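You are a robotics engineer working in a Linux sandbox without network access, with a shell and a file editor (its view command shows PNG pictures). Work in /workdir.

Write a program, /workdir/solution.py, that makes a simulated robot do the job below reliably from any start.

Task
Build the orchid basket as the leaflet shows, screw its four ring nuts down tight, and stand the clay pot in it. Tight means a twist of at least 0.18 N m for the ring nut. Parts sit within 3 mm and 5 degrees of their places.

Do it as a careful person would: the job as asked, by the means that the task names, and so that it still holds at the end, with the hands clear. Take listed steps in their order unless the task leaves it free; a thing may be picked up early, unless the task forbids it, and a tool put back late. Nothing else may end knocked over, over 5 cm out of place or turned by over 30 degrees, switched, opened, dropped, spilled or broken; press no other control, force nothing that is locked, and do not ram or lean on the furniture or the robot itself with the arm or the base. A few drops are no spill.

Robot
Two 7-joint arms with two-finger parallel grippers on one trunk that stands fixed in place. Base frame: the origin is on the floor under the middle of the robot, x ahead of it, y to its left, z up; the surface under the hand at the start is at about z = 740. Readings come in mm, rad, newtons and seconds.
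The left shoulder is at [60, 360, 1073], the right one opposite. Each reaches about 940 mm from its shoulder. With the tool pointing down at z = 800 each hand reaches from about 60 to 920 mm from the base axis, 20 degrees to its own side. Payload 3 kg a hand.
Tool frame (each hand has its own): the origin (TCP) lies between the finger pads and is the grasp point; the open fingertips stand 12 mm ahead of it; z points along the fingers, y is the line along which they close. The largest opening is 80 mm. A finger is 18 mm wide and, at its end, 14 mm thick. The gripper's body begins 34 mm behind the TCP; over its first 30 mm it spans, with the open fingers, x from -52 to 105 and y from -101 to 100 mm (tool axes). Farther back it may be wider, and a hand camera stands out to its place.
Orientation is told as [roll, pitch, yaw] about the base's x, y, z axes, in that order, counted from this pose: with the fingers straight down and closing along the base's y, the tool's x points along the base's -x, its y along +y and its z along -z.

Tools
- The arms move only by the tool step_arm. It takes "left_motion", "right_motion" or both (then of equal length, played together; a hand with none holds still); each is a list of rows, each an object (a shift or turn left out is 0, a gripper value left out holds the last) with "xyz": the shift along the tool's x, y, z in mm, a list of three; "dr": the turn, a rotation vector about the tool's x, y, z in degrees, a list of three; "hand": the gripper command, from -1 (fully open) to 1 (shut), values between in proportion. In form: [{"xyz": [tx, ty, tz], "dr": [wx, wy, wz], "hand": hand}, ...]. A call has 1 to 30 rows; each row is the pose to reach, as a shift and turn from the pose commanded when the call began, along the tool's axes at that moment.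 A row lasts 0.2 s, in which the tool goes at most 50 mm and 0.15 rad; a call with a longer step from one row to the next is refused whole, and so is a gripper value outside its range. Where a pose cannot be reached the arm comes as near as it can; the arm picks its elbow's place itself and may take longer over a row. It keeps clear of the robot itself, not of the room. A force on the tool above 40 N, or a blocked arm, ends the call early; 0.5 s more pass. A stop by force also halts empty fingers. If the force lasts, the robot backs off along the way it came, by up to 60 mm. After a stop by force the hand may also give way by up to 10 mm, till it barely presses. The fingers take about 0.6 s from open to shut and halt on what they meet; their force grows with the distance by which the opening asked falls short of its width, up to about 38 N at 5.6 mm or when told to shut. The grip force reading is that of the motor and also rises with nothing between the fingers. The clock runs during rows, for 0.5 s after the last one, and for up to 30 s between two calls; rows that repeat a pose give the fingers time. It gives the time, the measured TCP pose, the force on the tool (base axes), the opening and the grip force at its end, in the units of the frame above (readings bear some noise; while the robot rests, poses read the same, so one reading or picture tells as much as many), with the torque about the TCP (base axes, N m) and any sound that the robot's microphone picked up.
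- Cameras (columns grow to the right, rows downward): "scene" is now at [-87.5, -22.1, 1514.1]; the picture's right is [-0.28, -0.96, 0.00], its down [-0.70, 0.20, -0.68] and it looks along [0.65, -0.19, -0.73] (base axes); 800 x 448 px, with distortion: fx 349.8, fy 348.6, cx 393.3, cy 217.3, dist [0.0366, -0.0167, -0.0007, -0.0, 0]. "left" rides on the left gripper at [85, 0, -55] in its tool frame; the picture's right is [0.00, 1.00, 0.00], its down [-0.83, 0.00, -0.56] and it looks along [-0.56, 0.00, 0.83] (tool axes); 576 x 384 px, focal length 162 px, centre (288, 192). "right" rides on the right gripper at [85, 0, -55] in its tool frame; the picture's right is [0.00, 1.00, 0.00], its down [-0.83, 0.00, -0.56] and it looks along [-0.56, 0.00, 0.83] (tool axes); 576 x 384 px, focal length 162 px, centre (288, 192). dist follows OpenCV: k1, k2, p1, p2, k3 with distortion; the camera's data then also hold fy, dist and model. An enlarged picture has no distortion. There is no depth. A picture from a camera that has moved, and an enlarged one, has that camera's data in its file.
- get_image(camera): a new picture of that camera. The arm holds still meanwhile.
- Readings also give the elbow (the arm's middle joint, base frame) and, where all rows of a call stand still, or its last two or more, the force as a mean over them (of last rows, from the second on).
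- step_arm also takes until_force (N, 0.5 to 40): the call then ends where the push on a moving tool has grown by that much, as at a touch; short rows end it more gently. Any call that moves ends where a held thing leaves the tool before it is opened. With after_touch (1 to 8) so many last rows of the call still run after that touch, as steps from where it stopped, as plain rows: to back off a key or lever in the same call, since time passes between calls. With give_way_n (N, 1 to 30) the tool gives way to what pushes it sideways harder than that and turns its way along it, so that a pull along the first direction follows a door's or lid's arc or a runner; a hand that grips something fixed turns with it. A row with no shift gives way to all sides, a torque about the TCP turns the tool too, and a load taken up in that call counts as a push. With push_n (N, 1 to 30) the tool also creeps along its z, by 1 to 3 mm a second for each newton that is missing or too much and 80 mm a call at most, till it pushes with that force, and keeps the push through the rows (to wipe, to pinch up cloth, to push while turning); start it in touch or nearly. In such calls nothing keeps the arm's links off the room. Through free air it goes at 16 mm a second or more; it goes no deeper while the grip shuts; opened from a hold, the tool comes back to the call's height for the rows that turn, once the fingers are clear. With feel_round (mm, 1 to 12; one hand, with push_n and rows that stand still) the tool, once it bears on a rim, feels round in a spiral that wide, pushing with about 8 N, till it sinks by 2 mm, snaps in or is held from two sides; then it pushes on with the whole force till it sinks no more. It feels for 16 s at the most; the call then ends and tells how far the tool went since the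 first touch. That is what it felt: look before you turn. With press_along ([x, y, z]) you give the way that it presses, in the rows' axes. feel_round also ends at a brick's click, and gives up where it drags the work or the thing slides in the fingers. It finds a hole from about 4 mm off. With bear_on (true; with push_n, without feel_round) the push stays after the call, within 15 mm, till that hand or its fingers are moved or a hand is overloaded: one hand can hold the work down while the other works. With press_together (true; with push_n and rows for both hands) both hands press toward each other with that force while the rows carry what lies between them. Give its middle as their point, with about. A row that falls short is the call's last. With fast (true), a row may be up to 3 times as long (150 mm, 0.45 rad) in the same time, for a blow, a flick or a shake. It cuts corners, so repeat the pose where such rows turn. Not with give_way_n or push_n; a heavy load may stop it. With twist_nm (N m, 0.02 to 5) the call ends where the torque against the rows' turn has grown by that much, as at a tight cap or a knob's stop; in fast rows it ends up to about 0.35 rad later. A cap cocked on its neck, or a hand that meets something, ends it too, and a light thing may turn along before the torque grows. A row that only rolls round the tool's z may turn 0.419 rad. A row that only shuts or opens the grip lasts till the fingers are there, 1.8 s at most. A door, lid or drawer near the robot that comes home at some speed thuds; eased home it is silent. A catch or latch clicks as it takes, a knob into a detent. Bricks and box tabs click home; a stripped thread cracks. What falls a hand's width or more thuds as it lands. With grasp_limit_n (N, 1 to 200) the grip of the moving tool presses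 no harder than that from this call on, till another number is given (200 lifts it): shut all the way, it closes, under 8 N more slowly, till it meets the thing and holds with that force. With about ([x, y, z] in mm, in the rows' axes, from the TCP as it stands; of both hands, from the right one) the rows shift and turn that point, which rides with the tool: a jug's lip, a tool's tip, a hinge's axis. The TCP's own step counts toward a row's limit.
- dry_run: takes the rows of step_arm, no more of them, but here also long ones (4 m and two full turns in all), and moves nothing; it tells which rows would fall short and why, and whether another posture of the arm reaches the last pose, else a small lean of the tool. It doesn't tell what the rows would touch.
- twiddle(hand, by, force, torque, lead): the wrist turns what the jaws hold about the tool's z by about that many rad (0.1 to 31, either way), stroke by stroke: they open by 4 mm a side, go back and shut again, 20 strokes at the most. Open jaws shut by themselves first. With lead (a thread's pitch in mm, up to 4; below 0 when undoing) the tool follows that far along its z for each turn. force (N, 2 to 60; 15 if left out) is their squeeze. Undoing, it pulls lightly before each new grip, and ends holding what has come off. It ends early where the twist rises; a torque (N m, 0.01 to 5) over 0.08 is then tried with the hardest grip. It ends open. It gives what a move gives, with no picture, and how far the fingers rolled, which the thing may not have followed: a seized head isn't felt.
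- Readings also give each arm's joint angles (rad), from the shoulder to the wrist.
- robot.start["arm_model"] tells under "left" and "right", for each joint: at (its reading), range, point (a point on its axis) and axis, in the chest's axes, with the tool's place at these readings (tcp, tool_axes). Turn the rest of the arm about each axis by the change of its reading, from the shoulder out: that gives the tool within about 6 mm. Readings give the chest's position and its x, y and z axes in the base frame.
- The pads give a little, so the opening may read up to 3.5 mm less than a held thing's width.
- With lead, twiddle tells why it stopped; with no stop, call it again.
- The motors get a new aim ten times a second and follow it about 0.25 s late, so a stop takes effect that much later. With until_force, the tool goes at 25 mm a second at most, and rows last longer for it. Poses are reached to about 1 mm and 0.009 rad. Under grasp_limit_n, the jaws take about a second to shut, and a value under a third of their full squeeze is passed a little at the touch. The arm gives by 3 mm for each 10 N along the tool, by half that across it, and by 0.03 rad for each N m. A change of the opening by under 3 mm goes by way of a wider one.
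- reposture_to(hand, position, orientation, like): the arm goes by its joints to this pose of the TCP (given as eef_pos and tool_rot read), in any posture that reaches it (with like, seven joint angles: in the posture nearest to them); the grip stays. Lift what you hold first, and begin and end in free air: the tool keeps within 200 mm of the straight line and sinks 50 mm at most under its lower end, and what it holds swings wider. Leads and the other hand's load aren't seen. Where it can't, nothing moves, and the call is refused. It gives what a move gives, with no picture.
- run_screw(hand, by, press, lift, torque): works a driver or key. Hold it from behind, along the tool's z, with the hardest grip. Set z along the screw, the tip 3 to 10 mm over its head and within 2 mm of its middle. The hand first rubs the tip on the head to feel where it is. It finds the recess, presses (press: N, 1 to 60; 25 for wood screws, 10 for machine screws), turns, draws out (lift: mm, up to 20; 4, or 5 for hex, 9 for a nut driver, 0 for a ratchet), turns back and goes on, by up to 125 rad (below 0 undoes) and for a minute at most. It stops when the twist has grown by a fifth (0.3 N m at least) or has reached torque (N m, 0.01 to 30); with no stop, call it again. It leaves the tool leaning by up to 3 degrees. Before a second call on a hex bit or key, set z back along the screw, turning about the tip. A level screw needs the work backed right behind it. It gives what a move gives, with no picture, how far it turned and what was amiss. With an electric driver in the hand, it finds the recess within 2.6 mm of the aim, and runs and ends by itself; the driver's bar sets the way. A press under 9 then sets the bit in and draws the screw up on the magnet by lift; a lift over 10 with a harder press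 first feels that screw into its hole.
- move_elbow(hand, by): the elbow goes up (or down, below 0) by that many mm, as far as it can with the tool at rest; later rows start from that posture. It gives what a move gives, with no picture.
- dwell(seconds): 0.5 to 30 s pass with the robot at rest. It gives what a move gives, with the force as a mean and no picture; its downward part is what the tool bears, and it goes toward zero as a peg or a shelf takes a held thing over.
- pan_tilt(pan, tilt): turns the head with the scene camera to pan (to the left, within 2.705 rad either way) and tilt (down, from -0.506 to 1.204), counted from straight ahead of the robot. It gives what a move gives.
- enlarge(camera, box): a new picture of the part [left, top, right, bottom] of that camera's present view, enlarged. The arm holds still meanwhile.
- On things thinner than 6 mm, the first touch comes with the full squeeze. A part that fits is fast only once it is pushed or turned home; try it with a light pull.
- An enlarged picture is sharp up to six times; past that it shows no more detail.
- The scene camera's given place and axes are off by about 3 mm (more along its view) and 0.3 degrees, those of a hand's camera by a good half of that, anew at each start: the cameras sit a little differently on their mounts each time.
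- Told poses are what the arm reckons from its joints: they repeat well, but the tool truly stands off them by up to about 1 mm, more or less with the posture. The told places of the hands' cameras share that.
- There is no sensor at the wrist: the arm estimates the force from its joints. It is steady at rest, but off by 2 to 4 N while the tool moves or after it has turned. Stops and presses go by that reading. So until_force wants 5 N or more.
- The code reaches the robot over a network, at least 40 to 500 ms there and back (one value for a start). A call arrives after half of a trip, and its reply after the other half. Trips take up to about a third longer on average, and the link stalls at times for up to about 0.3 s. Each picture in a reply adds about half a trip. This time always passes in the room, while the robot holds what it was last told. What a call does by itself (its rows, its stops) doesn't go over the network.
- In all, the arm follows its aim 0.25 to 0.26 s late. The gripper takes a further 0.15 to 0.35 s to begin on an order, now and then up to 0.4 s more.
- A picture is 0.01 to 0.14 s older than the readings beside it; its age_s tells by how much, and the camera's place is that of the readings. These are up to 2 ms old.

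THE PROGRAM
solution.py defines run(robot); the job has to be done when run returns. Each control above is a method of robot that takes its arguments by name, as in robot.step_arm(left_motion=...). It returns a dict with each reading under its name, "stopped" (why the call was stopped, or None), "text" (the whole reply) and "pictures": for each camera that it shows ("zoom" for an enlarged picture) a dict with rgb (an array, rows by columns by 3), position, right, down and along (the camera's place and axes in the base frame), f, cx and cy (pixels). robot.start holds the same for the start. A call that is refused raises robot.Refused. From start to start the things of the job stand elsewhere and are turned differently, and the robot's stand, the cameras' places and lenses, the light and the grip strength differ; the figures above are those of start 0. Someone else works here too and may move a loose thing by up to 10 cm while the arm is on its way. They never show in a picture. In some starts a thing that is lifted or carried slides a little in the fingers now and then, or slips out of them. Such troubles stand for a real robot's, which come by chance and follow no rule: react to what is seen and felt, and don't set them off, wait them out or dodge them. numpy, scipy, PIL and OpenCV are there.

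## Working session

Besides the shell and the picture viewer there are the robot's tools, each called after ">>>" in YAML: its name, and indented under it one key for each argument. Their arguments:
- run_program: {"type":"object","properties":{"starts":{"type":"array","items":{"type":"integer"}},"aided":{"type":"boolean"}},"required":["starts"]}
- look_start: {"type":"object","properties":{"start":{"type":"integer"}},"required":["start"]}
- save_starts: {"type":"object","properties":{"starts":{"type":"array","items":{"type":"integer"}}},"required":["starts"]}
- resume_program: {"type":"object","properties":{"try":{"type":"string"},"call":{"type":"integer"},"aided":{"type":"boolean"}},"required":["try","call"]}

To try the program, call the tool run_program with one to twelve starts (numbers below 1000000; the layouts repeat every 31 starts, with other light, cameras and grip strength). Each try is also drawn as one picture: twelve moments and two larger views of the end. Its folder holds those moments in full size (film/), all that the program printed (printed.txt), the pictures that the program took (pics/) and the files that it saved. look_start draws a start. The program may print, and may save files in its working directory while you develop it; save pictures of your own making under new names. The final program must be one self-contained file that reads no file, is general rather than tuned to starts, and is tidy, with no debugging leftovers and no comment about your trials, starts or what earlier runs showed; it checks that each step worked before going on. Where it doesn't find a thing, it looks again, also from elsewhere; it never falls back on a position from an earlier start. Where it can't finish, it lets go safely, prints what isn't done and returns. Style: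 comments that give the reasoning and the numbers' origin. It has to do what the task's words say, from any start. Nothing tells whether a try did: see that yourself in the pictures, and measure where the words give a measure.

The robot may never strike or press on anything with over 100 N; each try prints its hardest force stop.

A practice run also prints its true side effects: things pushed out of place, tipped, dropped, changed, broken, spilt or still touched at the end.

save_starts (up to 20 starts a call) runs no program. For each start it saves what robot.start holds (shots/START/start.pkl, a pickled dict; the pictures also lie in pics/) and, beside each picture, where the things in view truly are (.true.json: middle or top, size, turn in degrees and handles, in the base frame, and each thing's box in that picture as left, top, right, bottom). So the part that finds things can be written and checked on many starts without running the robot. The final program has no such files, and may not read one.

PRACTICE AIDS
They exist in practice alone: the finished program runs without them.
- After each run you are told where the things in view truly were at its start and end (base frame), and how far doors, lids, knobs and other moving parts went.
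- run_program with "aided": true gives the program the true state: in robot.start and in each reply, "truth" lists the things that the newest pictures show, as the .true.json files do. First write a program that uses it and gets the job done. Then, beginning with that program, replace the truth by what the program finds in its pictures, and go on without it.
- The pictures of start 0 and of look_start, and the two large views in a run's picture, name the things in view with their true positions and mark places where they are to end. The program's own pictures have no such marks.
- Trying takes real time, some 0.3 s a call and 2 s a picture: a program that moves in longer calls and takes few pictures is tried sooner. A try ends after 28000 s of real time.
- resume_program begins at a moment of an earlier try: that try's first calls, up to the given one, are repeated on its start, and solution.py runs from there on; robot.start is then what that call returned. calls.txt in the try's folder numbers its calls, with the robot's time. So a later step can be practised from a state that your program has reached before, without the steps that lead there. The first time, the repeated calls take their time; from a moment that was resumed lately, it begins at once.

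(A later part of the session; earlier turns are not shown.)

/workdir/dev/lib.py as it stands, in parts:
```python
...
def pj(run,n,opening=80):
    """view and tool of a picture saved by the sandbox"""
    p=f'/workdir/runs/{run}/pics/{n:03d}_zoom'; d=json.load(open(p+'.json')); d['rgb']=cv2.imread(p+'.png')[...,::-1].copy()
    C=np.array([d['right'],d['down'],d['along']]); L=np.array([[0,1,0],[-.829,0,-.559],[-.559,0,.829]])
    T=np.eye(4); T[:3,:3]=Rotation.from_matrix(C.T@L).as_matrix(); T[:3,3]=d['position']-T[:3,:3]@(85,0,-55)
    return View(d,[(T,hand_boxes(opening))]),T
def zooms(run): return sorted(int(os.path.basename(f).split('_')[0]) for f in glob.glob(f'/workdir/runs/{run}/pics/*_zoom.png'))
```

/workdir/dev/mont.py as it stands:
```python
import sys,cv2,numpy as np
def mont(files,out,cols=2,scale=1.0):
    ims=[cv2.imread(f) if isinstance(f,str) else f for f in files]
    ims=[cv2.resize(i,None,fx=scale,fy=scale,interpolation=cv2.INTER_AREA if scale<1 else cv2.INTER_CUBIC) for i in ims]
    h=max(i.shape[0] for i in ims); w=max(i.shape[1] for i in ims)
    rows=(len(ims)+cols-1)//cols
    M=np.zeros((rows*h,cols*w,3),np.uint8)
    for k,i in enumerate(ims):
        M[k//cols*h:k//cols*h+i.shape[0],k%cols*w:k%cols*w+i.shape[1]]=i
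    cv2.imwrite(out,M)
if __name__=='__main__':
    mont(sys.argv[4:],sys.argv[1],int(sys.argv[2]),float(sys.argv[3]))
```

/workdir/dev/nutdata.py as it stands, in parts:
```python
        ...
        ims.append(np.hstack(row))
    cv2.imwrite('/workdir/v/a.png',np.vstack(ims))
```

>>> run_program:
  starts: [179,180,181,182,183,184,185,186,187,188,189,190]
  aided: false

```text
start 179: the program ran to its end; ended at 1279 s after 766 calls; force stops 0; side effects: none; picture: runs/039_start179/film.png
truly, at the start (base frame, mm): basket floor middle [750.0, -110.0, 792.0], turned -90.0 degrees; dark slat middle [548.0, 69.0, 748.0], turned -167.0 degrees; dark slat middle [676.0, 154.0, 748.0], turned -82.0 degrees; pale slat middle [550.0, -203.0, 748.0], turned 8.0 degrees; pale slat middle [635.0, -366.0, 748.0], turned -83.0 degrees; dark slat middle [519.0, -62.0, 748.0], turned -67.0 degrees; dark slat middle [784.0, 122.0, 748.0], turned -86.0 degrees; pale slat middle [715.0, -372.0, 748.0], turned -70.0 degrees; pale slat middle [867.0, -176.0, 748.0], turned -81.0 degrees; dark slat middle [830.0, 126.0, 748.0], turned -85.0 degrees; dark slat middle [884.0, 112.0, 748.0], turned -96.0 degrees; clay pot middle [930.0, -427.0, 785.0], turned 121.0 degrees; ring nut middle [732.0, 62.0, 761.0], turned 139.0 degrees; ring nut middle [603.0, -1.0, 761.0], turned -123.0 degrees; ring nut middle [769.0, -222.0, 761.0], turned 34.0 degrees; ring nut middle [629.0, -79.0, 761.0], turned 27.0 degrees
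truly, at the end (base frame, mm): basket floor middle [460.0, 118.0, 792.0], turned -127.0 degrees; dark slat middle [500.0, 170.0, 796.0], turned 143.0 degrees; dark slat middle [420.0, 65.0, 764.0], turned -37.0 degrees; pale slat middle [512.0, 78.0, 780.0], turned -128.0 degrees; pale slat middle [408.0, 158.0, 780.0], turned 52.0 degrees; dark slat middle [500.0, 170.0, 764.0], turned -38.0 degrees; dark slat middle [420.0, 66.0, 796.0], turned -37.0 degrees; pale slat middle [512.0, 78.0, 812.0], turned 53.0 degrees; pale slat middle [408.0, 158.0, 812.0], turned 53.0 degrees; dark slat middle [500.0, 170.0, 828.0], turned -37.0 degrees; dark slat middle [421.0, 66.0, 828.0], turned -37.0 degrees; clay pot middle [459.0, 119.0, 809.0], turned -96.0 degrees; ring nut middle [553.0, 130.0, 857.0], turned 141.0 degrees; ring nut middle [472.0, 26.0, 857.0], turned -75.0 degrees; ring nut middle [448.0, 211.0, 857.0], turned 127.0 degrees; ring nut middle [368.0, 106.0, 857.0], turned 116.0 degrees
Trying again: the nut part slipped out of the fingers
Trying again: the floor part did not come down on the table
Trying again: the floor part did not come down on the table
The basket is built.

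start 180: the program ran to its end; ended at 1435 s after 863 calls; force stops 0; side effects: none; picture: runs/039_start180/film.png
truly, at the start (base frame, mm): basket floor middle [692.0, -140.0, 792.0], turned 91.0 degrees; dark slat middle [552.0, 260.0, 748.0], turned 32.0 degrees; dark slat middle [596.0, 111.0, 748.0], turned -83.0 degrees; pale slat middle [406.0, -281.0, 748.0], turned 112.0 degrees; pale slat middle [576.0, -287.0, 748.0], turned -98.0 degrees; dark slat middle [684.0, 156.0, 748.0], turned 110.0 degrees; dark slat middle [471.0, -11.0, 748.0], turned 71.0 degrees; pale slat middle [677.0, -375.0, 748.0], turned -87.0 degrees; pale slat middle [730.0, -325.0, 748.0], turned -96.0 degrees; dark slat middle [764.0, 75.0, 748.0], turned -97.0 degrees; dark slat middle [869.0, 213.0, 748.0], turned 163.0 degrees; clay pot middle [815.0, -335.0, 785.0], turned 90.0 degrees; ring nut middle [807.0, -162.0, 761.0], turned 77.0 degrees; ring nut middle [815.0, -61.0, 761.0], turned 78.0 degrees; ring nut middle [606.0, -24.0, 761.0], turned 10.0 degrees; ring nut middle [510.0, -248.0, 761.0], turned 64.0 degrees
truly, at the end (base frame, mm): basket floor middle [434.0, 19.0, 792.0], turned 58.0 degrees; dark slat middle [470.0, 75.0, 796.0], turned -32.0 degrees; dark slat middle [470.0, 75.0, 764.0], turned -32.0 degrees; pale slat middle [490.0, -16.0, 780.0], turned 58.0 degrees; pale slat middle [379.0, 55.0, 780.0], turned -122.0 degrees; dark slat middle [399.0, -36.0, 796.0], turned -32.0 degrees; dark slat middle [399.0, -36.0, 764.0], turned -32.0 degrees; pale slat middle [490.0, -16.0, 812.0], turned 58.0 degrees; pale slat middle [378.0, 54.0, 812.0], turned -122.0 degrees; dark slat middle [399.0, -36.0, 828.0], turned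 148.0 degrees; dark slat middle [470.0, 75.0, 828.0], turned -32.0 degrees; clay pot middle [435.0, 19.0, 809.0], turned 58.0 degrees; ring nut middle [414.0, 110.0, 857.0], turned -63.0 degrees; ring nut middle [525.0, 40.0, 857.0], turned 121.0 degrees; ring nut middle [455.0, -72.0, 857.0], turned -79.0 degrees; ring nut middle [343.0, -1.0, 857.0], turned 113.0 degrees
Trying again: the nut part slipped out of the fingers
Trying again: the nut part slipped out of the fingers
Trying again: the right arm did not arrive (stopped in row 2 (right hand): the held thing left the tool; the commanded pose is now the measured one)
The basket is built.

start 181: the program ran to its end; ended at 1365 s after 820 calls; force stops 0; side effects: none; picture: runs/039_start181/film.png
truly, at the start (base frame, mm): basket floor middle [623.0, -164.0, 792.0], turned -100.0 degrees; dark slat middle [525.0, 65.0, 748.0], turned -90.0 degrees; dark slat middle [713.0, 38.0, 748.0], turned 89.0 degrees; pale slat middle [407.0, -411.0, 748.0], turned -143.0 degrees; pale slat middle [549.0, -361.0, 748.0], turned -60.0 degrees; dark slat middle [427.0, -247.0, 748.0], turned -80.0 degrees; dark slat middle [619.0, 79.0, 748.0], turned -105.0 degrees; pale slat middle [626.0, -380.0, 748.0], turned -89.0 degrees; pale slat middle [689.0, -406.0, 748.0], turned -95.0 degrees; dark slat middle [768.0, 99.0, 748.0], turned -103.0 degrees; dark slat middle [560.0, 24.0, 748.0], turned -88.0 degrees; clay pot middle [836.0, -442.0, 785.0], turned -73.0 degrees; ring nut middle [394.0, -66.0, 761.0], turned 72.0 degrees; ring nut middle [464.0, 66.0, 761.0], turned -30.0 degrees; ring nut middle [483.0, -16.0, 761.0], turned 123.0 degrees; ring nut middle [772.0, -39.0, 761.0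], turned -115.0 degrees
truly, at the end (base frame, mm): basket floor middle [532.0, -95.0, 792.0], turned -131.0 degrees; dark slat middle [575.0, -46.0, 796.0], turned -41.0 degrees; dark slat middle [489.0, -145.0, 764.0], turned 139.0 degrees; pale slat middle [581.0, -138.0, 812.0], turned 49.0 degrees; pale slat middle [483.0, -52.0, 780.0], turned -131.0 degrees; dark slat middle [489.0, -144.0, 828.0], turned 139.0 degrees; dark slat middle [575.0, -45.0, 764.0], turned -41.0 degrees; pale slat middle [582.0, -139.0, 780.0], turned 49.0 degrees; pale slat middle [483.0, -52.0, 812.0], turned 49.0 degrees; dark slat middle [575.0, -46.0, 828.0], turned -41.0 degrees; dark slat middle [489.0, -145.0, 796.0], turned 139.0 degrees; clay pot middle [531.0, -95.0, 809.0], turned -114.0 degrees; ring nut middle [439.0, -101.0, 857.0], turned 105.0 degrees; ring nut middle [625.0, -89.0, 857.0], turned 104.0 degrees; ring nut middle [526.0, -2.0, 857.0], turned 123.0 degrees; ring nut middle [538.0, -188.0, 857.0], turned -88.0 degrees
The basket is built.

start 182: the program ran to its end; ended at 1282 s after 761 calls; force stops 0; side effects: none; picture: runs/039_start182/film.png
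truly, at the start (base frame, mm): basket floor middle [702.0, -129.0, 792.0], turned -173.0 degrees; dark slat middle [588.0, 75.0, 748.0], turned -89.0 degrees; dark slat middle [639.0, 107.0, 748.0], turned -98.0 degrees; pale slat middle [524.0, -422.0, 748.0], turned -50.0 degrees; pale slat middle [627.0, -366.0, 748.0], turned -98.0 degrees; dark slat middle [716.0, 78.0, 748.0], turned -70.0 degrees; dark slat middle [462.0, -6.0, 748.0], turned -133.0 degrees; pale slat middle [683.0, -339.0, 748.0], turned -93.0 degrees; pale slat middle [725.0, -335.0, 748.0], turned -90.0 degrees; dark slat middle [787.0, 93.0, 748.0], turned -87.0 degrees; dark slat middle [835.0, 140.0, 748.0], turned -92.0 degrees; clay pot middle [806.0, -359.0, 785.0], turned 83.0 degrees; ring nut middle [562.0, -182.0, 761.0], turned 142.0 degrees; ring nut middle [547.0, -300.0, 761.0], turned 40.0 degrees; ring nut middle [630.0, 231.0, 761.0], turned 80.0 degrees; ring nut middle [503.0, -146.0, 761.0], turned 114.0 degrees
truly, at the end (base frame, mm): basket floor middle [453.0, 15.0, 792.0], turned 173.0 degrees; dark slat middle [518.0, 7.0, 796.0], turned 83.0 degrees; dark slat middle [518.0, 7.0, 764.0], turned -97.0 degrees; pale slat middle [461.0, 81.0, 780.0], turned -7.0 degrees; pale slat middle [445.0, -50.0, 780.0], turned 173.0 degrees; dark slat middle [387.0, 23.0, 796.0], turned -97.0 degrees; dark slat middle [387.0, 24.0, 764.0], turned 83.0 degrees; pale slat middle [445.0, -50.0, 812.0], turned -7.0 degrees; pale slat middle [461.0, 81.0, 812.0], turned -7.0 degrees; dark slat middle [518.0, 7.0, 828.0], turned -97.0 degrees; dark slat middle [387.0, 23.0, 828.0], turned -97.0 degrees; clay pot middle [452.0, 15.0, 809.0], turned 163.0 degrees; ring nut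 middle [380.0, -42.0, 857.0], turned -50.0 degrees; ring nut middle [396.0, 89.0, 857.0], turned 150.0 degrees; ring nut middle [527.0, 73.0, 857.0], turned 150.0 degrees; ring nut middle [511.0, -58.0, 857.0], turned 120.0 degrees
The basket is built.

start 183: the program ran to its end; ended at 1405 s after 740 calls; force stops 0; side effects: none; picture: runs/039_start183/film.png
truly, at the start (base frame, mm): basket floor middle [763.0, -159.0, 792.0], turned -88.0 degrees; dark slat middle [501.0, -85.0, 748.0], turned -167.0 degrees; dark slat middle [654.0, 21.0, 748.0], turned -74.0 degrees; pale slat middle [445.0, -293.0, 748.0], turned 3.0 degrees; pale slat middle [677.0, -442.0, 748.0], turned -98.0 degrees; dark slat middle [717.0, 129.0, 748.0], turned -87.0 degrees; dark slat middle [780.0, 26.0, 748.0], turned -92.0 degrees; pale slat middle [729.0, -352.0, 748.0], turned -86.0 degrees; pale slat middle [805.0, -349.0, 748.0], turned -81.0 degrees; dark slat middle [825.0, 65.0, 748.0], turned -90.0 degrees; dark slat middle [866.0, 11.0, 748.0], turned 91.0 degrees; clay pot middle [915.0, -447.0, 785.0], turned -127.0 degrees; ring nut middle [637.0, 171.0, 761.0], turned 3.0 degrees; ring nut middle [597.0, -424.0, 761.0], turned -142.0 degrees; ring nut middle [604.0, -161.0, 761.0], turned 0.0 degrees; ring nut middle [496.0, 15.0, 761.0], turned 80.0 degrees
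truly, at the end (base frame, mm): basket floor middle [459.0, 124.0, 792.0], turned -123.0 degrees; dark slat middle [423.0, 69.0, 764.0], turned -33.0 degrees; dark slat middle [494.0, 180.0, 764.0], turned -33.0 degrees; pale slat middle [403.0, 160.0, 812.0], turned -123.0 degrees; pale slat middle [514.0, 89.0, 812.0], turned 57.0 degrees; dark slat middle [494.0, 180.0, 796.0], turned -33.0 degrees; dark slat middle [423.0, 69.0, 796.0], turned -33.0 degrees; pale slat middle [403.0, 160.0, 780.0], turned 57.0 degrees; pale slat middle [514.0, 89.0, 780.0], turned 57.0 degrees; dark slat middle [494.0, 179.0, 828.0], turned -33.0 degrees; dark slat middle [424.0, 69.0, 828.0], turned 147.0 degrees; clay pot middle [457.0, 123.0, 809.0], turned -159.0 degrees; ring nut middle [550.0, 144.0, 857.0], turned 143.0 degrees; ring nut middle [439.0, 215.0, 857.0], turned -54.0 degrees; ring nut middle [368.0, 104.0, 857.0], turned 115.0 degrees; ring nut middle [479.0, 33.0, 857.0], turned 103.0 degrees
The basket is built.

start 184: the program ran to its end; ended at 1328 s after 740 calls; force stops 0; side effects: none; picture: runs/039_start184/film.png
truly, at the start (base frame, mm): basket floor middle [715.0, -203.0, 792.0], turned -93.0 degrees; dark slat middle [461.0, 116.0, 748.0], turned 154.0 degrees; dark slat middle [620.0, -21.0, 748.0], turned -82.0 degrees; pale slat middle [428.0, -393.0, 748.0], turned 129.0 degrees; pale slat middle [538.0, -414.0, 748.0], turned -98.0 degrees; dark slat middle [451.0, -175.0, 748.0], turned 88.0 degrees; dark slat middle [683.0, -7.0, 748.0], turned 80.0 degrees; pale slat middle [624.0, -422.0, 748.0], turned -94.0 degrees; pale slat middle [713.0, -400.0, 748.0], turned -77.0 degrees; dark slat middle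 [749.0, 114.0, 748.0], turned -96.0 degrees; dark slat middle [822.0, 15.0, 748.0], turned -108.0 degrees; clay pot middle [809.0, -439.0, 785.0], turned 96.0 degrees; ring nut middle [404.0, 29.0, 761.0], turned -153.0 degrees; ring nut middle [499.0, -271.0, 761.0], turned 67.0 degrees; ring nut middle [751.0, -75.0, 761.0], turned -28.0 degrees; ring nut middle [500.0, -210.0, 761.0], turned 6.0 degrees
truly, at the end (base frame, mm): basket floor middle [587.0, -23.0, 792.0], turned -122.0 degrees; dark slat middle [552.0, -79.0, 764.0], turned 148.0 degrees; dark slat middle [622.0, 33.0, 828.0], turned -32.0 degrees; pale slat middle [643.0, -58.0, 812.0], turned 58.0 degrees; pale slat middle [531.0, 12.0, 780.0], turned 58.0 degrees; dark slat middle [622.0, 33.0, 764.0], turned 148.0 degrees; dark slat middle [552.0, -79.0, 796.0], turned -32.0 degrees; pale slat middle [643.0, -58.0, 780.0], turned 58.0 degrees; pale slat middle [531.0, 12.0, 812.0], turned 58.0 degrees; dark slat middle [622.0, 33.0, 796.0], turned -32.0 degrees; dark slat middle [552.0, -79.0, 828.0], turned -32.0 degrees; clay pot middle [586.0, -24.0, 809.0], turned 63.0 degrees; ring nut middle [566.0, 68.0, 857.0], turned -64.0 degrees; ring nut middle [678.0, -2.0, 857.0], turned 109.0 degrees; ring nut middle [607.0, -114.0, 857.0], turned -82.0 degrees; ring nut middle [496.0, -44.0, 857.0], turned -74.0 degrees
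The basket is built.

start 185: the program ran to its end; ended at 1402 s after 818 calls; force stops 0; side effects: none; picture: runs/039_start185/film.png
truly, at the start (base frame, mm): basket floor middle [635.0, -85.0, 792.0], turned -99.0 degrees; dark slat middle [463.0, 235.0, 748.0], turned -93.0 degrees; dark slat middle [564.0, 121.0, 748.0], turned -74.0 degrees; pale slat middle [518.0, -235.0, 748.0], turned 91.0 degrees; pale slat middle [531.0, -442.0, 748.0], turned -5.0 degrees; dark slat middle [631.0, 154.0, 748.0], turned -87.0 degrees; dark slat middle [676.0, 108.0, 748.0], turned -95.0 degrees; pale slat middle [578.0, -272.0, 748.0], turned -107.0 degrees; pale slat middle [665.0, -359.0, 748.0], turned -93.0 degrees; dark slat middle [719.0, 108.0, 748.0], turned -92.0 degrees; dark slat middle [761.0, 27.0, 748.0], turned -95.0 degrees; clay pot middle [765.0, -335.0, 785.0], turned 90.0 degrees; ring nut middle [508.0, -31.0, 761.0], turned 0.0 degrees; ring nut middle [646.0, -211.0, 761.0], turned 122.0 degrees; ring nut middle [778.0, -208.0, 761.0], turned -125.0 degrees; ring nut middle [410.0, -84.0, 761.0], turned -4.0 degrees
truly, at the end (base frame, mm): basket floor middle [436.0, -9.0, 792.0], turned -140.0 degrees; dark slat middle [385.0, -52.0, 764.0], turned -49.0 degrees; dark slat middle [485.0, 34.0, 764.0], turned -49.0 degrees; pale slat middle [478.0, -59.0, 780.0], turned 41.0 degrees; pale slat middle [393.0, 41.0, 812.0], turned 40.0 degrees; dark slat middle [485.0, 34.0, 796.0], turned -49.0 degrees; dark slat middle [385.0, -52.0, 796.0], turned -49.0 degrees; pale slat middle [392.0, 41.0, 780.0], turned -140.0 degrees; pale slat middle [478.0, -59.0, 812.0], turned -139.0 degrees; dark slat middle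 [485.0, 33.0, 828.0], turned -50.0 degrees; dark slat middle [386.0, -52.0, 828.0], turned -49.0 degrees; clay pot middle [435.0, -8.0, 809.0], turned -140.0 degrees; ring nut middle [428.0, -102.0, 857.0], turned 101.0 degrees; ring nut middle [529.0, -17.0, 857.0], turned -75.0 degrees; ring nut middle [443.0, 84.0, 857.0], turned 110.0 degrees; ring nut middle [342.0, -2.0, 857.0], turned -85.0 degrees
Trying again: the right arm did not arrive (stopped in row 13 (right hand): the held thing left the tool; the commanded pose is now the measured one)
The basket is built.

start 186: the program ran to its end; ended at 1339 s after 780 calls; force stops 0; side effects: none; picture: runs/039_start186/film.png
truly, at the start (base frame, mm): basket floor middle [665.0, -214.0, 792.0], turned 142.0 degrees; dark slat middle [514.0, -89.0, 748.0], turned 88.0 degrees; dark slat middle [563.0, 42.0, 748.0], turned -83.0 degrees; pale slat middle [474.0, -341.0, 748.0], turned -112.0 degrees; pale slat middle [580.0, -477.0, 748.0], turned -90.0 degrees; dark slat middle [622.0, 71.0, 748.0], turned -85.0 degrees; dark slat middle [688.0, 37.0, 748.0], turned 90.0 degrees; pale slat middle [503.0, -534.0, 748.0], turned -95.0 degrees; pale slat middle [683.0, -451.0, 748.0], turned -56.0 degrees; dark slat middle [734.0, 20.0, 748.0], turned -89.0 degrees; dark slat middle [884.0, 105.0, 748.0], turned -77.0 degrees; clay pot middle [842.0, -518.0, 785.0], turned 147.0 degrees; ring nut middle [441.0, -79.0, 761.0], turned -137.0 degrees; ring nut middle [464.0, 32.0, 761.0], turned 68.0 degrees; ring nut middle [455.0, -506.0, 761.0], turned -5.0 degrees; ring nut middle [447.0, -181.0, 761.0], turned 83.0 degrees
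truly, at the end (base frame, mm): basket floor middle [478.0, 93.0, 792.0], turned 98.0 degrees; dark slat middle [487.0, 28.0, 796.0], turned 8.0 degrees; dark slat middle [469.0, 158.0, 764.0], turned -172.0 degrees; pale slat middle [543.0, 103.0, 780.0], turned -82.0 degrees; pale slat middle [413.0, 83.0, 780.0], turned 98.0 degrees; dark slat middle [468.0, 158.0, 796.0], turned -172.0 degrees; dark slat middle [487.0, 28.0, 764.0], turned 8.0 degrees; pale slat middle [413.0, 83.0, 812.0], turned 98.0 degrees; pale slat middle [543.0, 103.0, 812.0], turned 98.0 degrees; dark slat middle [487.0, 28.0, 828.0], turned -172.0 degrees; dark slat middle [468.0, 158.0, 828.0], turned 8.0 degrees; clay pot middle [478.0, 93.0, 809.0], turned -8.0 degrees; ring nut middle [422.0, 18.0, 857.0], turned 106.0 degrees; ring nut middle [403.0, 149.0, 857.0], turned 114.0 degrees; ring nut middle [534.0, 168.0, 857.0], turned 122.0 degrees; ring nut middle [553.0, 37.0, 857.0], turned 101.0 degrees
Trying again: the dark part is not where it was
The basket is built.

start 187: the program ran to its end; ended at 1275 s after 767 calls; force stops 0; side effects: none; picture: runs/039_start187/film.png
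truly, at the start (base frame, mm): basket floor middle [768.0, -137.0, 792.0], turned 157.0 degrees; dark slat middle [465.0, 129.0, 748.0], turned -73.0 degrees; dark slat middle [588.0, 115.0, 748.0], turned -63.0 degrees; pale slat middle [607.0, -351.0, 748.0], turned -158.0 degrees; pale slat middle [660.0, 6.0, 748.0], turned 6.0 degrees; dark slat middle [680.0, 197.0, 748.0], turned 97.0 degrees; dark slat middle [755.0, 119.0, 748.0], turned -83.0 degrees; pale slat middle [726.0, -345.0, 748.0], turned -90.0 degrees; pale slat middle [772.0, -369.0, 748.0], turned -88.0 degrees; dark slat middle [838.0, 63.0, 748.0], turned -81.0 degrees; dark slat middle [884.0, 228.0, 748.0], turned -33.0 degrees; clay pot middle [871.0, -420.0, 785.0], turned 119.0 degrees; ring nut middle [575.0, -192.0, 761.0], turned -39.0 degrees; ring nut middle [548.0, -108.0, 761.0], turned 44.0 degrees; ring nut middle [453.0, -256.0, 761.0], turned 79.0 degrees; ring nut middle [509.0, 12.0, 761.0], turned -57.0 degrees
truly, at the end (base frame, mm): basket floor middle [472.0, 89.0, 792.0], turned 119.0 degrees; dark slat middle [440.0, 147.0, 764.0], turned -151.0 degrees; dark slat middle [504.0, 31.0, 764.0], turned 29.0 degrees; pale slat middle [414.0, 57.0, 780.0], turned -61.0 degrees; pale slat middle [530.0, 121.0, 780.0], turned 119.0 degrees; dark slat middle [440.0, 146.0, 796.0], turned 29.0 degrees; dark slat middle [503.0, 31.0, 796.0], turned -151.0 degrees; pale slat middle [530.0, 120.0, 812.0], turned -61.0 degrees; pale slat middle [414.0, 57.0, 812.0], turned 119.0 degrees; dark slat middle [440.0, 146.0, 828.0], turned -151.0 degrees; dark slat middle [503.0, 31.0, 828.0], turned -151.0 degrees; clay pot middle [472.0, 88.0, 809.0], turned -29.0 degrees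; ring nut middle [561.0, 63.0, 857.0], turned 110.0 degrees; ring nut middle [446.0, -1.0, 857.0], turned 98.0 degrees; ring nut middle [498.0, 178.0, 857.0], turned 130.0 degrees; ring nut middle [382.0, 115.0, 857.0], turned -70.0 degrees
The basket is built.

start 188: the program ran to its end; ended at 1535 s after 822 calls; force stops 0; side effects: none; picture: runs/039_start188/film.png
truly, at the start (base frame, mm): basket floor middle [671.0, -97.0, 792.0], turned -91.0 degrees; dark slat middle [580.0, 125.0, 748.0], turned -85.0 degrees; dark slat middle [634.0, 139.0, 748.0], turned -91.0 degrees; pale slat middle [438.0, -314.0, 748.0], turned -161.0 degrees; pale slat middle [587.0, -343.0, 748.0], turned -109.0 degrees; dark slat middle [430.0, 38.0, 748.0], turned -38.0 degrees; dark slat middle [699.0, 106.0, 748.0], turned -105.0 degrees; pale slat middle [811.0, -118.0, 748.0], turned -78.0 degrees; pale slat middle [741.0, -423.0, 748.0], turned 69.0 degrees; dark slat middle [784.0, 124.0, 748.0], turned -85.0 degrees; dark slat middle [825.0, 115.0, 748.0], turned -90.0 degrees; clay pot middle [889.0, -418.0, 785.0], turned 101.0 degrees; ring nut middle [485.0, -71.0, 761.0], turned -92.0 degrees; ring nut middle [493.0, -166.0, 761.0], turned 126.0 degrees; ring nut middle [621.0, -204.0, 761.0], turned 180.0 degrees; ring nut middle [545.0, -79.0, 761.0], turned 72.0 degrees
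truly, at the end (base frame, mm): basket floor middle [428.0, 17.0, 792.0], turned -107.0 degrees; dark slat middle [447.0, 80.0, 764.0], turned -17.0 degrees; dark slat middle [447.0, 80.0, 796.0], turned -17.0 degrees; pale slat middle [491.0, -2.0, 780.0], turned 73.0 degrees; pale slat middle [365.0, 36.0, 780.0], turned -107.0 degrees; dark slat middle [409.0, -46.0, 764.0], turned 163.0 degrees; dark slat middle [409.0, -46.0, 796.0], turned 163.0 degrees; pale slat middle [365.0, 36.0, 812.0], turned -107.0 degrees; pale slat middle [491.0, -2.0, 812.0], turned 73.0 degrees; dark slat middle [447.0, 80.0, 828.0], turned -17.0 degrees; dark slat middle [409.0, -46.0, 828.0], turned 163.0 degrees; clay pot middle [428.0, 16.0, 809.0], turned -97.0 degrees; ring nut middle [472.0, -65.0, 857.0], turned -58.0 degrees; ring nut middle [384.0, 99.0, 857.0], turned -30.0 degrees; ring nut middle [346.0, -27.0, 857.0], turned -46.0 degrees; ring nut middle [510.0, 61.0, 857.0], turned 145.0 degrees
Trying again: the right arm did not arrive (stopped in row 7 (right hand): the held thing left the tool; the commanded pose is now the measured one)
The basket is built.

start 189: the program ran to its end; ended at 1387 s after 818 calls; force stops 0; side effects: none; picture: runs/039_start189/film.png
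truly, at the start (base frame, mm): basket floor middle [621.0, -117.0, 792.0], turned -88.0 degrees; dark slat middle [400.0, 128.0, 748.0], turned 177.0 degrees; dark slat middle [446.0, -48.0, 748.0], turned 178.0 degrees; pale slat middle [515.0, -354.0, 748.0], turned -90.0 degrees; pale slat middle [394.0, -208.0, 748.0], turned 162.0 degrees; dark slat middle [521.0, 189.0, 748.0], turned 99.0 degrees; dark slat middle [700.0, 149.0, 748.0], turned 99.0 degrees; pale slat middle [596.0, -348.0, 748.0], turned 116.0 degrees; pale slat middle [671.0, -345.0, 748.0], turned -90.0 degrees; dark slat middle [603.0, 169.0, 748.0], turned 117.0 degrees; dark slat middle [832.0, 210.0, 748.0], turned 132.0 degrees; clay pot middle [754.0, -348.0, 785.0], turned 96.0 degrees; ring nut middle [508.0, -215.0, 761.0], turned -126.0 degrees; ring nut middle [706.0, 3.0, 761.0], turned -134.0 degrees; ring nut middle [466.0, -372.0, 761.0], turned -27.0 degrees; ring nut middle [443.0, 79.0, 761.0], turned -135.0 degrees
truly, at the end (base frame, mm): basket floor middle [499.0, 1.0, 792.0], turned -115.0 degrees; dark slat middle [471.0, -59.0, 764.0], turned 155.0 degrees; dark slat middle [527.0, 60.0, 796.0], turned 155.0 degrees; pale slat middle [440.0, 28.0, 780.0], turned 65.0 degrees; pale slat middle [440.0, 28.0, 812.0], turned 65.0 degrees; dark slat middle [471.0, -59.0, 796.0], turned -25.0 degrees; dark slat middle [527.0, 60.0, 828.0], turned 155.0 degrees; pale slat middle [559.0, -27.0, 780.0], turned -115.0 degrees; pale slat middle [559.0, -27.0, 812.0], turned 65.0 degrees; dark slat middle [527.0, 61.0, 764.0], turned 155.0 degrees; dark slat middle [472.0, -59.0, 828.0], turned -25.0 degrees; clay pot middle [499.0, -1.0, 809.0], turned 71.0 degrees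; ring nut middle [412.0, -31.0, 857.0], turned -65.0 degrees; ring nut middle [587.0, 33.0, 857.0], turned -41.0 degrees; ring nut middle [531.0, -87.0, 857.0], turned 107.0 degrees; ring nut middle [467.0, 88.0, 857.0], turned -50.0 degrees
Trying again: the right arm did not arrive (stopped in row 9 (right hand): the held thing left the tool; the commanded pose is now the measured one)
The basket is built.

start 190: the program ran to its end; ended at 1600 s after 770 calls; force stops 0; side effects: none; picture: runs/039_start190/film.png
truly, at the start (base frame, mm): basket floor middle [680.0, -107.0, 792.0], turned -86.0 degrees; dark slat middle [405.0, 141.0, 748.0], turned -85.0 degrees; dark slat middle [540.0, 135.0, 748.0], turned -71.0 degrees; pale slat middle [482.0, -156.0, 748.0], turned -4.0 degrees; pale slat middle [786.0, -82.0, 748.0], turned 89.0 degrees; dark slat middle [629.0, 109.0, 748.0], turned -84.0 degrees; dark slat middle [675.0, 115.0, 748.0], turned -90.0 degrees; pale slat middle [504.0, -402.0, 748.0], turned 173.0 degrees; pale slat middle [710.0, -245.0, 748.0], turned -176.0 degrees; dark slat middle [732.0, 136.0, 748.0], turned 88.0 degrees; dark slat middle [885.0, 195.0, 748.0], turned 52.0 degrees; clay pot middle [768.0, -411.0, 785.0], turned 57.0 degrees; ring nut middle [581.0, -284.0, 761.0], turned 68.0 degrees; ring nut middle [527.0, -52.0, 761.0], turned 2.0 degrees; ring nut middle [402.0, -49.0, 761.0], turned -101.0 degrees; ring nut middle [440.0, -311.0, 761.0], turned -73.0 degrees
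truly, at the end (base frame, mm): basket floor middle [501.0, -65.0, 792.0], turned -112.0 degrees; dark slat middle [526.0, -4.0, 796.0], turned 158.0 degrees; dark slat middle [476.0, -126.0, 764.0], turned 158.0 degrees; pale slat middle [562.0, -89.0, 780.0], turned 68.0 degrees; pale slat middle [562.0, -90.0, 812.0], turned 68.0 degrees; dark slat middle [526.0, -4.0, 764.0], turned -22.0 degrees; dark slat middle [476.0, -126.0, 796.0], turned 158.0 degrees; pale slat middle [440.0, -40.0, 812.0], turned 68.0 degrees; pale slat middle [440.0, -40.0, 780.0], turned -112.0 degrees; dark slat middle [477.0, -126.0, 828.0], turned -22.0 degrees; dark slat middle [525.0, -4.0, 828.0], turned -22.0 degrees; clay pot middle [499.0, -66.0, 809.0], turned 33.0 degrees; ring nut middle [537.0, -151.0, 857.0], turned 101.0 degrees; ring nut middle [415.0, -101.0, 857.0], turned 109.0 degrees; ring nut middle [464.0, 21.0, 857.0], turned -57.0 degrees; ring nut middle [586.0, -28.0, 857.0], turned 113.0 degrees
Trying again: the pot part is not where it was
The basket is built.
```

```bash
cd /workdir; ls runs/039_start183 runs/039_start183/film; ls runs/039_start183/pics | tail -12; tail -25 runs/039_start183/calls.txt | cut -c1-120; cat runs/039_start179/printed.txt | head -20 | cut -c1-200
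```

```text
runs/039_start183:
calls.txt
film
film.png
pics
printed.txt
solution.py

runs/039_start183/film:
00_0s.png
01_50s.png
02_100s.png
03_152s.png
04_220s.png
05_339s.png
06_468s.png
07_721s.png
08_846s.png
09_993s.png
10_1222s.png
11_1405s.png
773_zoom.json
773_zoom.png
776_zoom.json
776_zoom.png
782_zoom.json
782_zoom.png
784_zoom.json
784_zoom.png
791_zoom.json
791_zoom.png
799_zoom.json
799_zoom.png
716 1359.5 s enlarge
717 1361.1 s step_arm
718 1362.7 s step_arm
719 1363.7 s step_arm
720 1365.2 s step_arm
721 1366.4 s step_arm
722 1366.8 s enlarge
723 1371.7 s step_arm
724 1372.1 s enlarge
725 1373.9 s step_arm
726 1374.9 s step_arm
727 1378.0 s step_arm
728 1379.6 s step_arm
729 1380.7 s step_arm
730 1386.4 s step_arm
731 1386.8 s enlarge
732 1388.2 s step_arm
733 1389.2 s step_arm
734 1395.3 s step_arm
735 1396.7 s step_arm
736 1398.1 s step_arm
737 1399.2 s step_arm
738 1400.9 s step_arm
739 1401.2 s enlarge
740 1405.0 s step_arm
Trying again: the nut part slipped out of the fingers
Trying again: the floor part did not come down on the table
Trying again: the floor part did not come down on the table
The basket is built.
```

View /workdir/runs/039_start183/film.png

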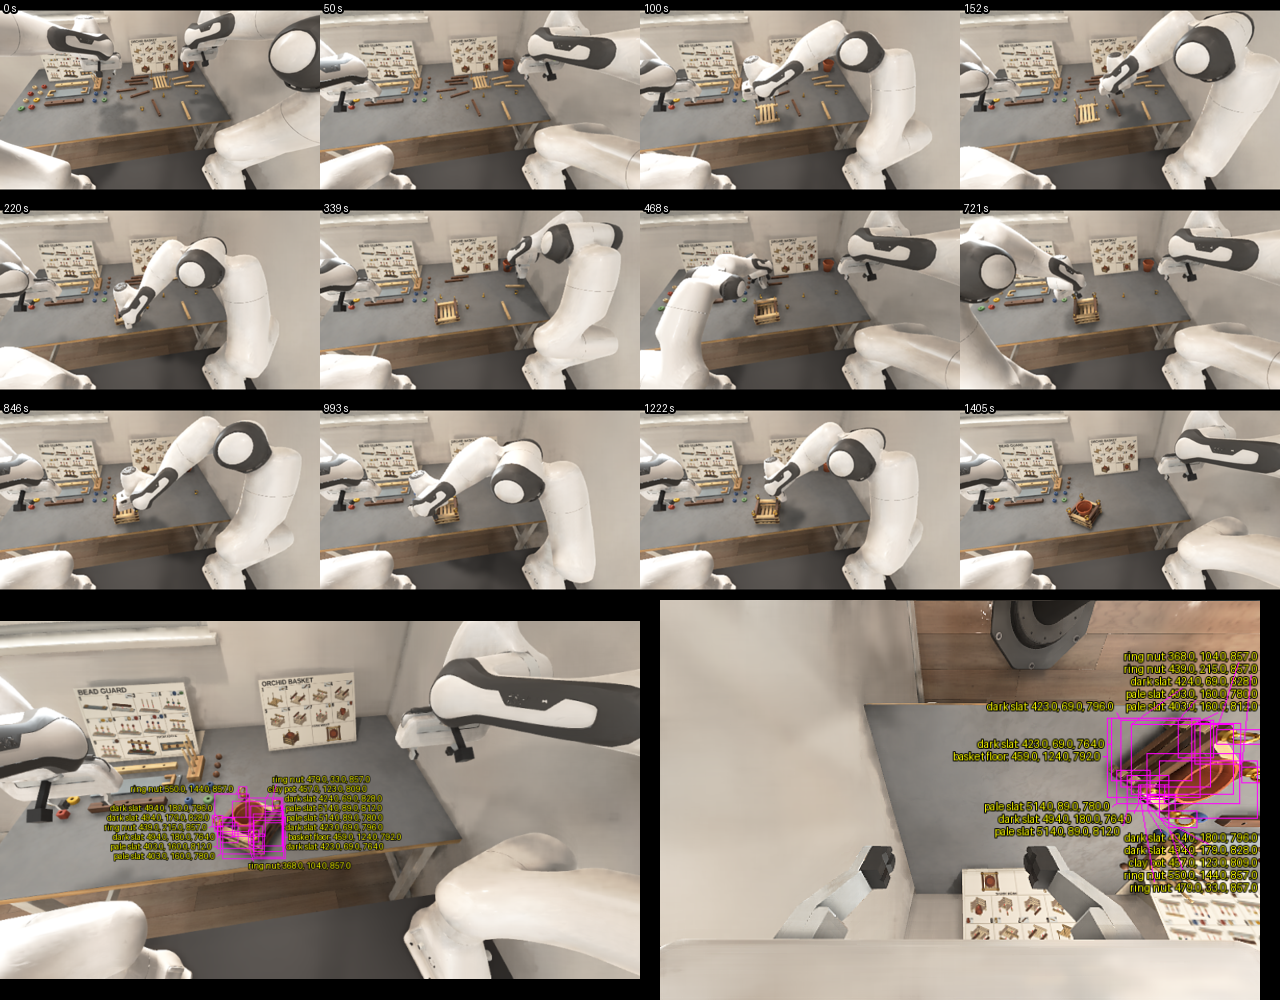

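```bash
cd /workdir/dev; export OMP_NUM_THREADS=1 OPENBLAS_NUM_THREADS=1; cat > t_end.py <<'E'
from lib import *
ims=[]
for n in range(179,191):
    run=f'039_start{n}'; v,T=pj(run,zooms(run)[-1]); im=cv2.resize(v.rgb[...,::-1],(400,300),interpolation=cv2.INTER_AREA) if 0 else v.rgb[...,::-1]
    h,w=im.shape[:2]; s=400/max(h,w); im=cv2.resize(im,None,fx=s,fy=s,interpolation=cv2.INTER_AREA); c=np.zeros((400,400,3),np.uint8); c[:im.shape[0],:im.shape[1]]=im
    cv2.putText(c,str(n),(5,20),0,.7,(0,255,0),2); ims.append(c)
cv2.imwrite('/workdir/v/a.png',np.vstack([np.hstack(ims[i:i+4]) for i in (0,4,8)]))
E
python t_end.py; sed -n 20,75p /workdir/runs/039_start179/calls.txt | cut -c1-140 | paste - - - -
```

```text
20 40.4 s step_arm	21 41.4 s step_arm	22 42.6 s step_arm	23 46.4 s step_arm
24 46.5 s enlarge	25 48.1 s step_arm	26 48.9 s step_arm	27 53.9 s step_arm
28 55.2 s step_arm	29 56.4 s step_arm	30 59.4 s step_arm	31 61.8 s step_arm
32 61.9 s enlarge	33 64.3 s step_arm	34 64.4 s enlarge	35 67.4 s step_arm
36 69.4 s step_arm	37 69.5 s enlarge	38 71.3 s step_arm	39 71.3 s enlarge
40 81.7 s step_arm	41 85.0 s step_arm	42 85.1 s enlarge	43 86.9 s step_arm
44 87.7 s step_arm	45 90.5 s step_arm	46 91.7 s step_arm	47 92.7 s step_arm
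48 94.9 s step_arm	49 97.8 s step_arm	50 98.8 s step_arm	51 99.8 s step_arm
52 103.0 s step_arm	53 106.1 s step_arm	54 107.2 s step_arm	55 108.2 s step_arm
56 109.3 s step_arm	57 112.2 s step_arm	58 113.3 s step_arm	59 114.5 s step_arm
60 115.5 s step_arm	61 117.7 s step_arm	62 117.8 s enlarge	63 119.4 s step_arm
64 119.5 s enlarge	65 122.7 s step_arm	66 125.4 s step_arm	67 125.5 s enlarge
68 127.1 s step_arm	69 127.3 s enlarge	70 138.3 s step_arm	71 141.7 s step_arm
72 141.7 s enlarge	73 144.4 s step_arm	74 145.2 s step_arm	75 148.0 s step_arm
```

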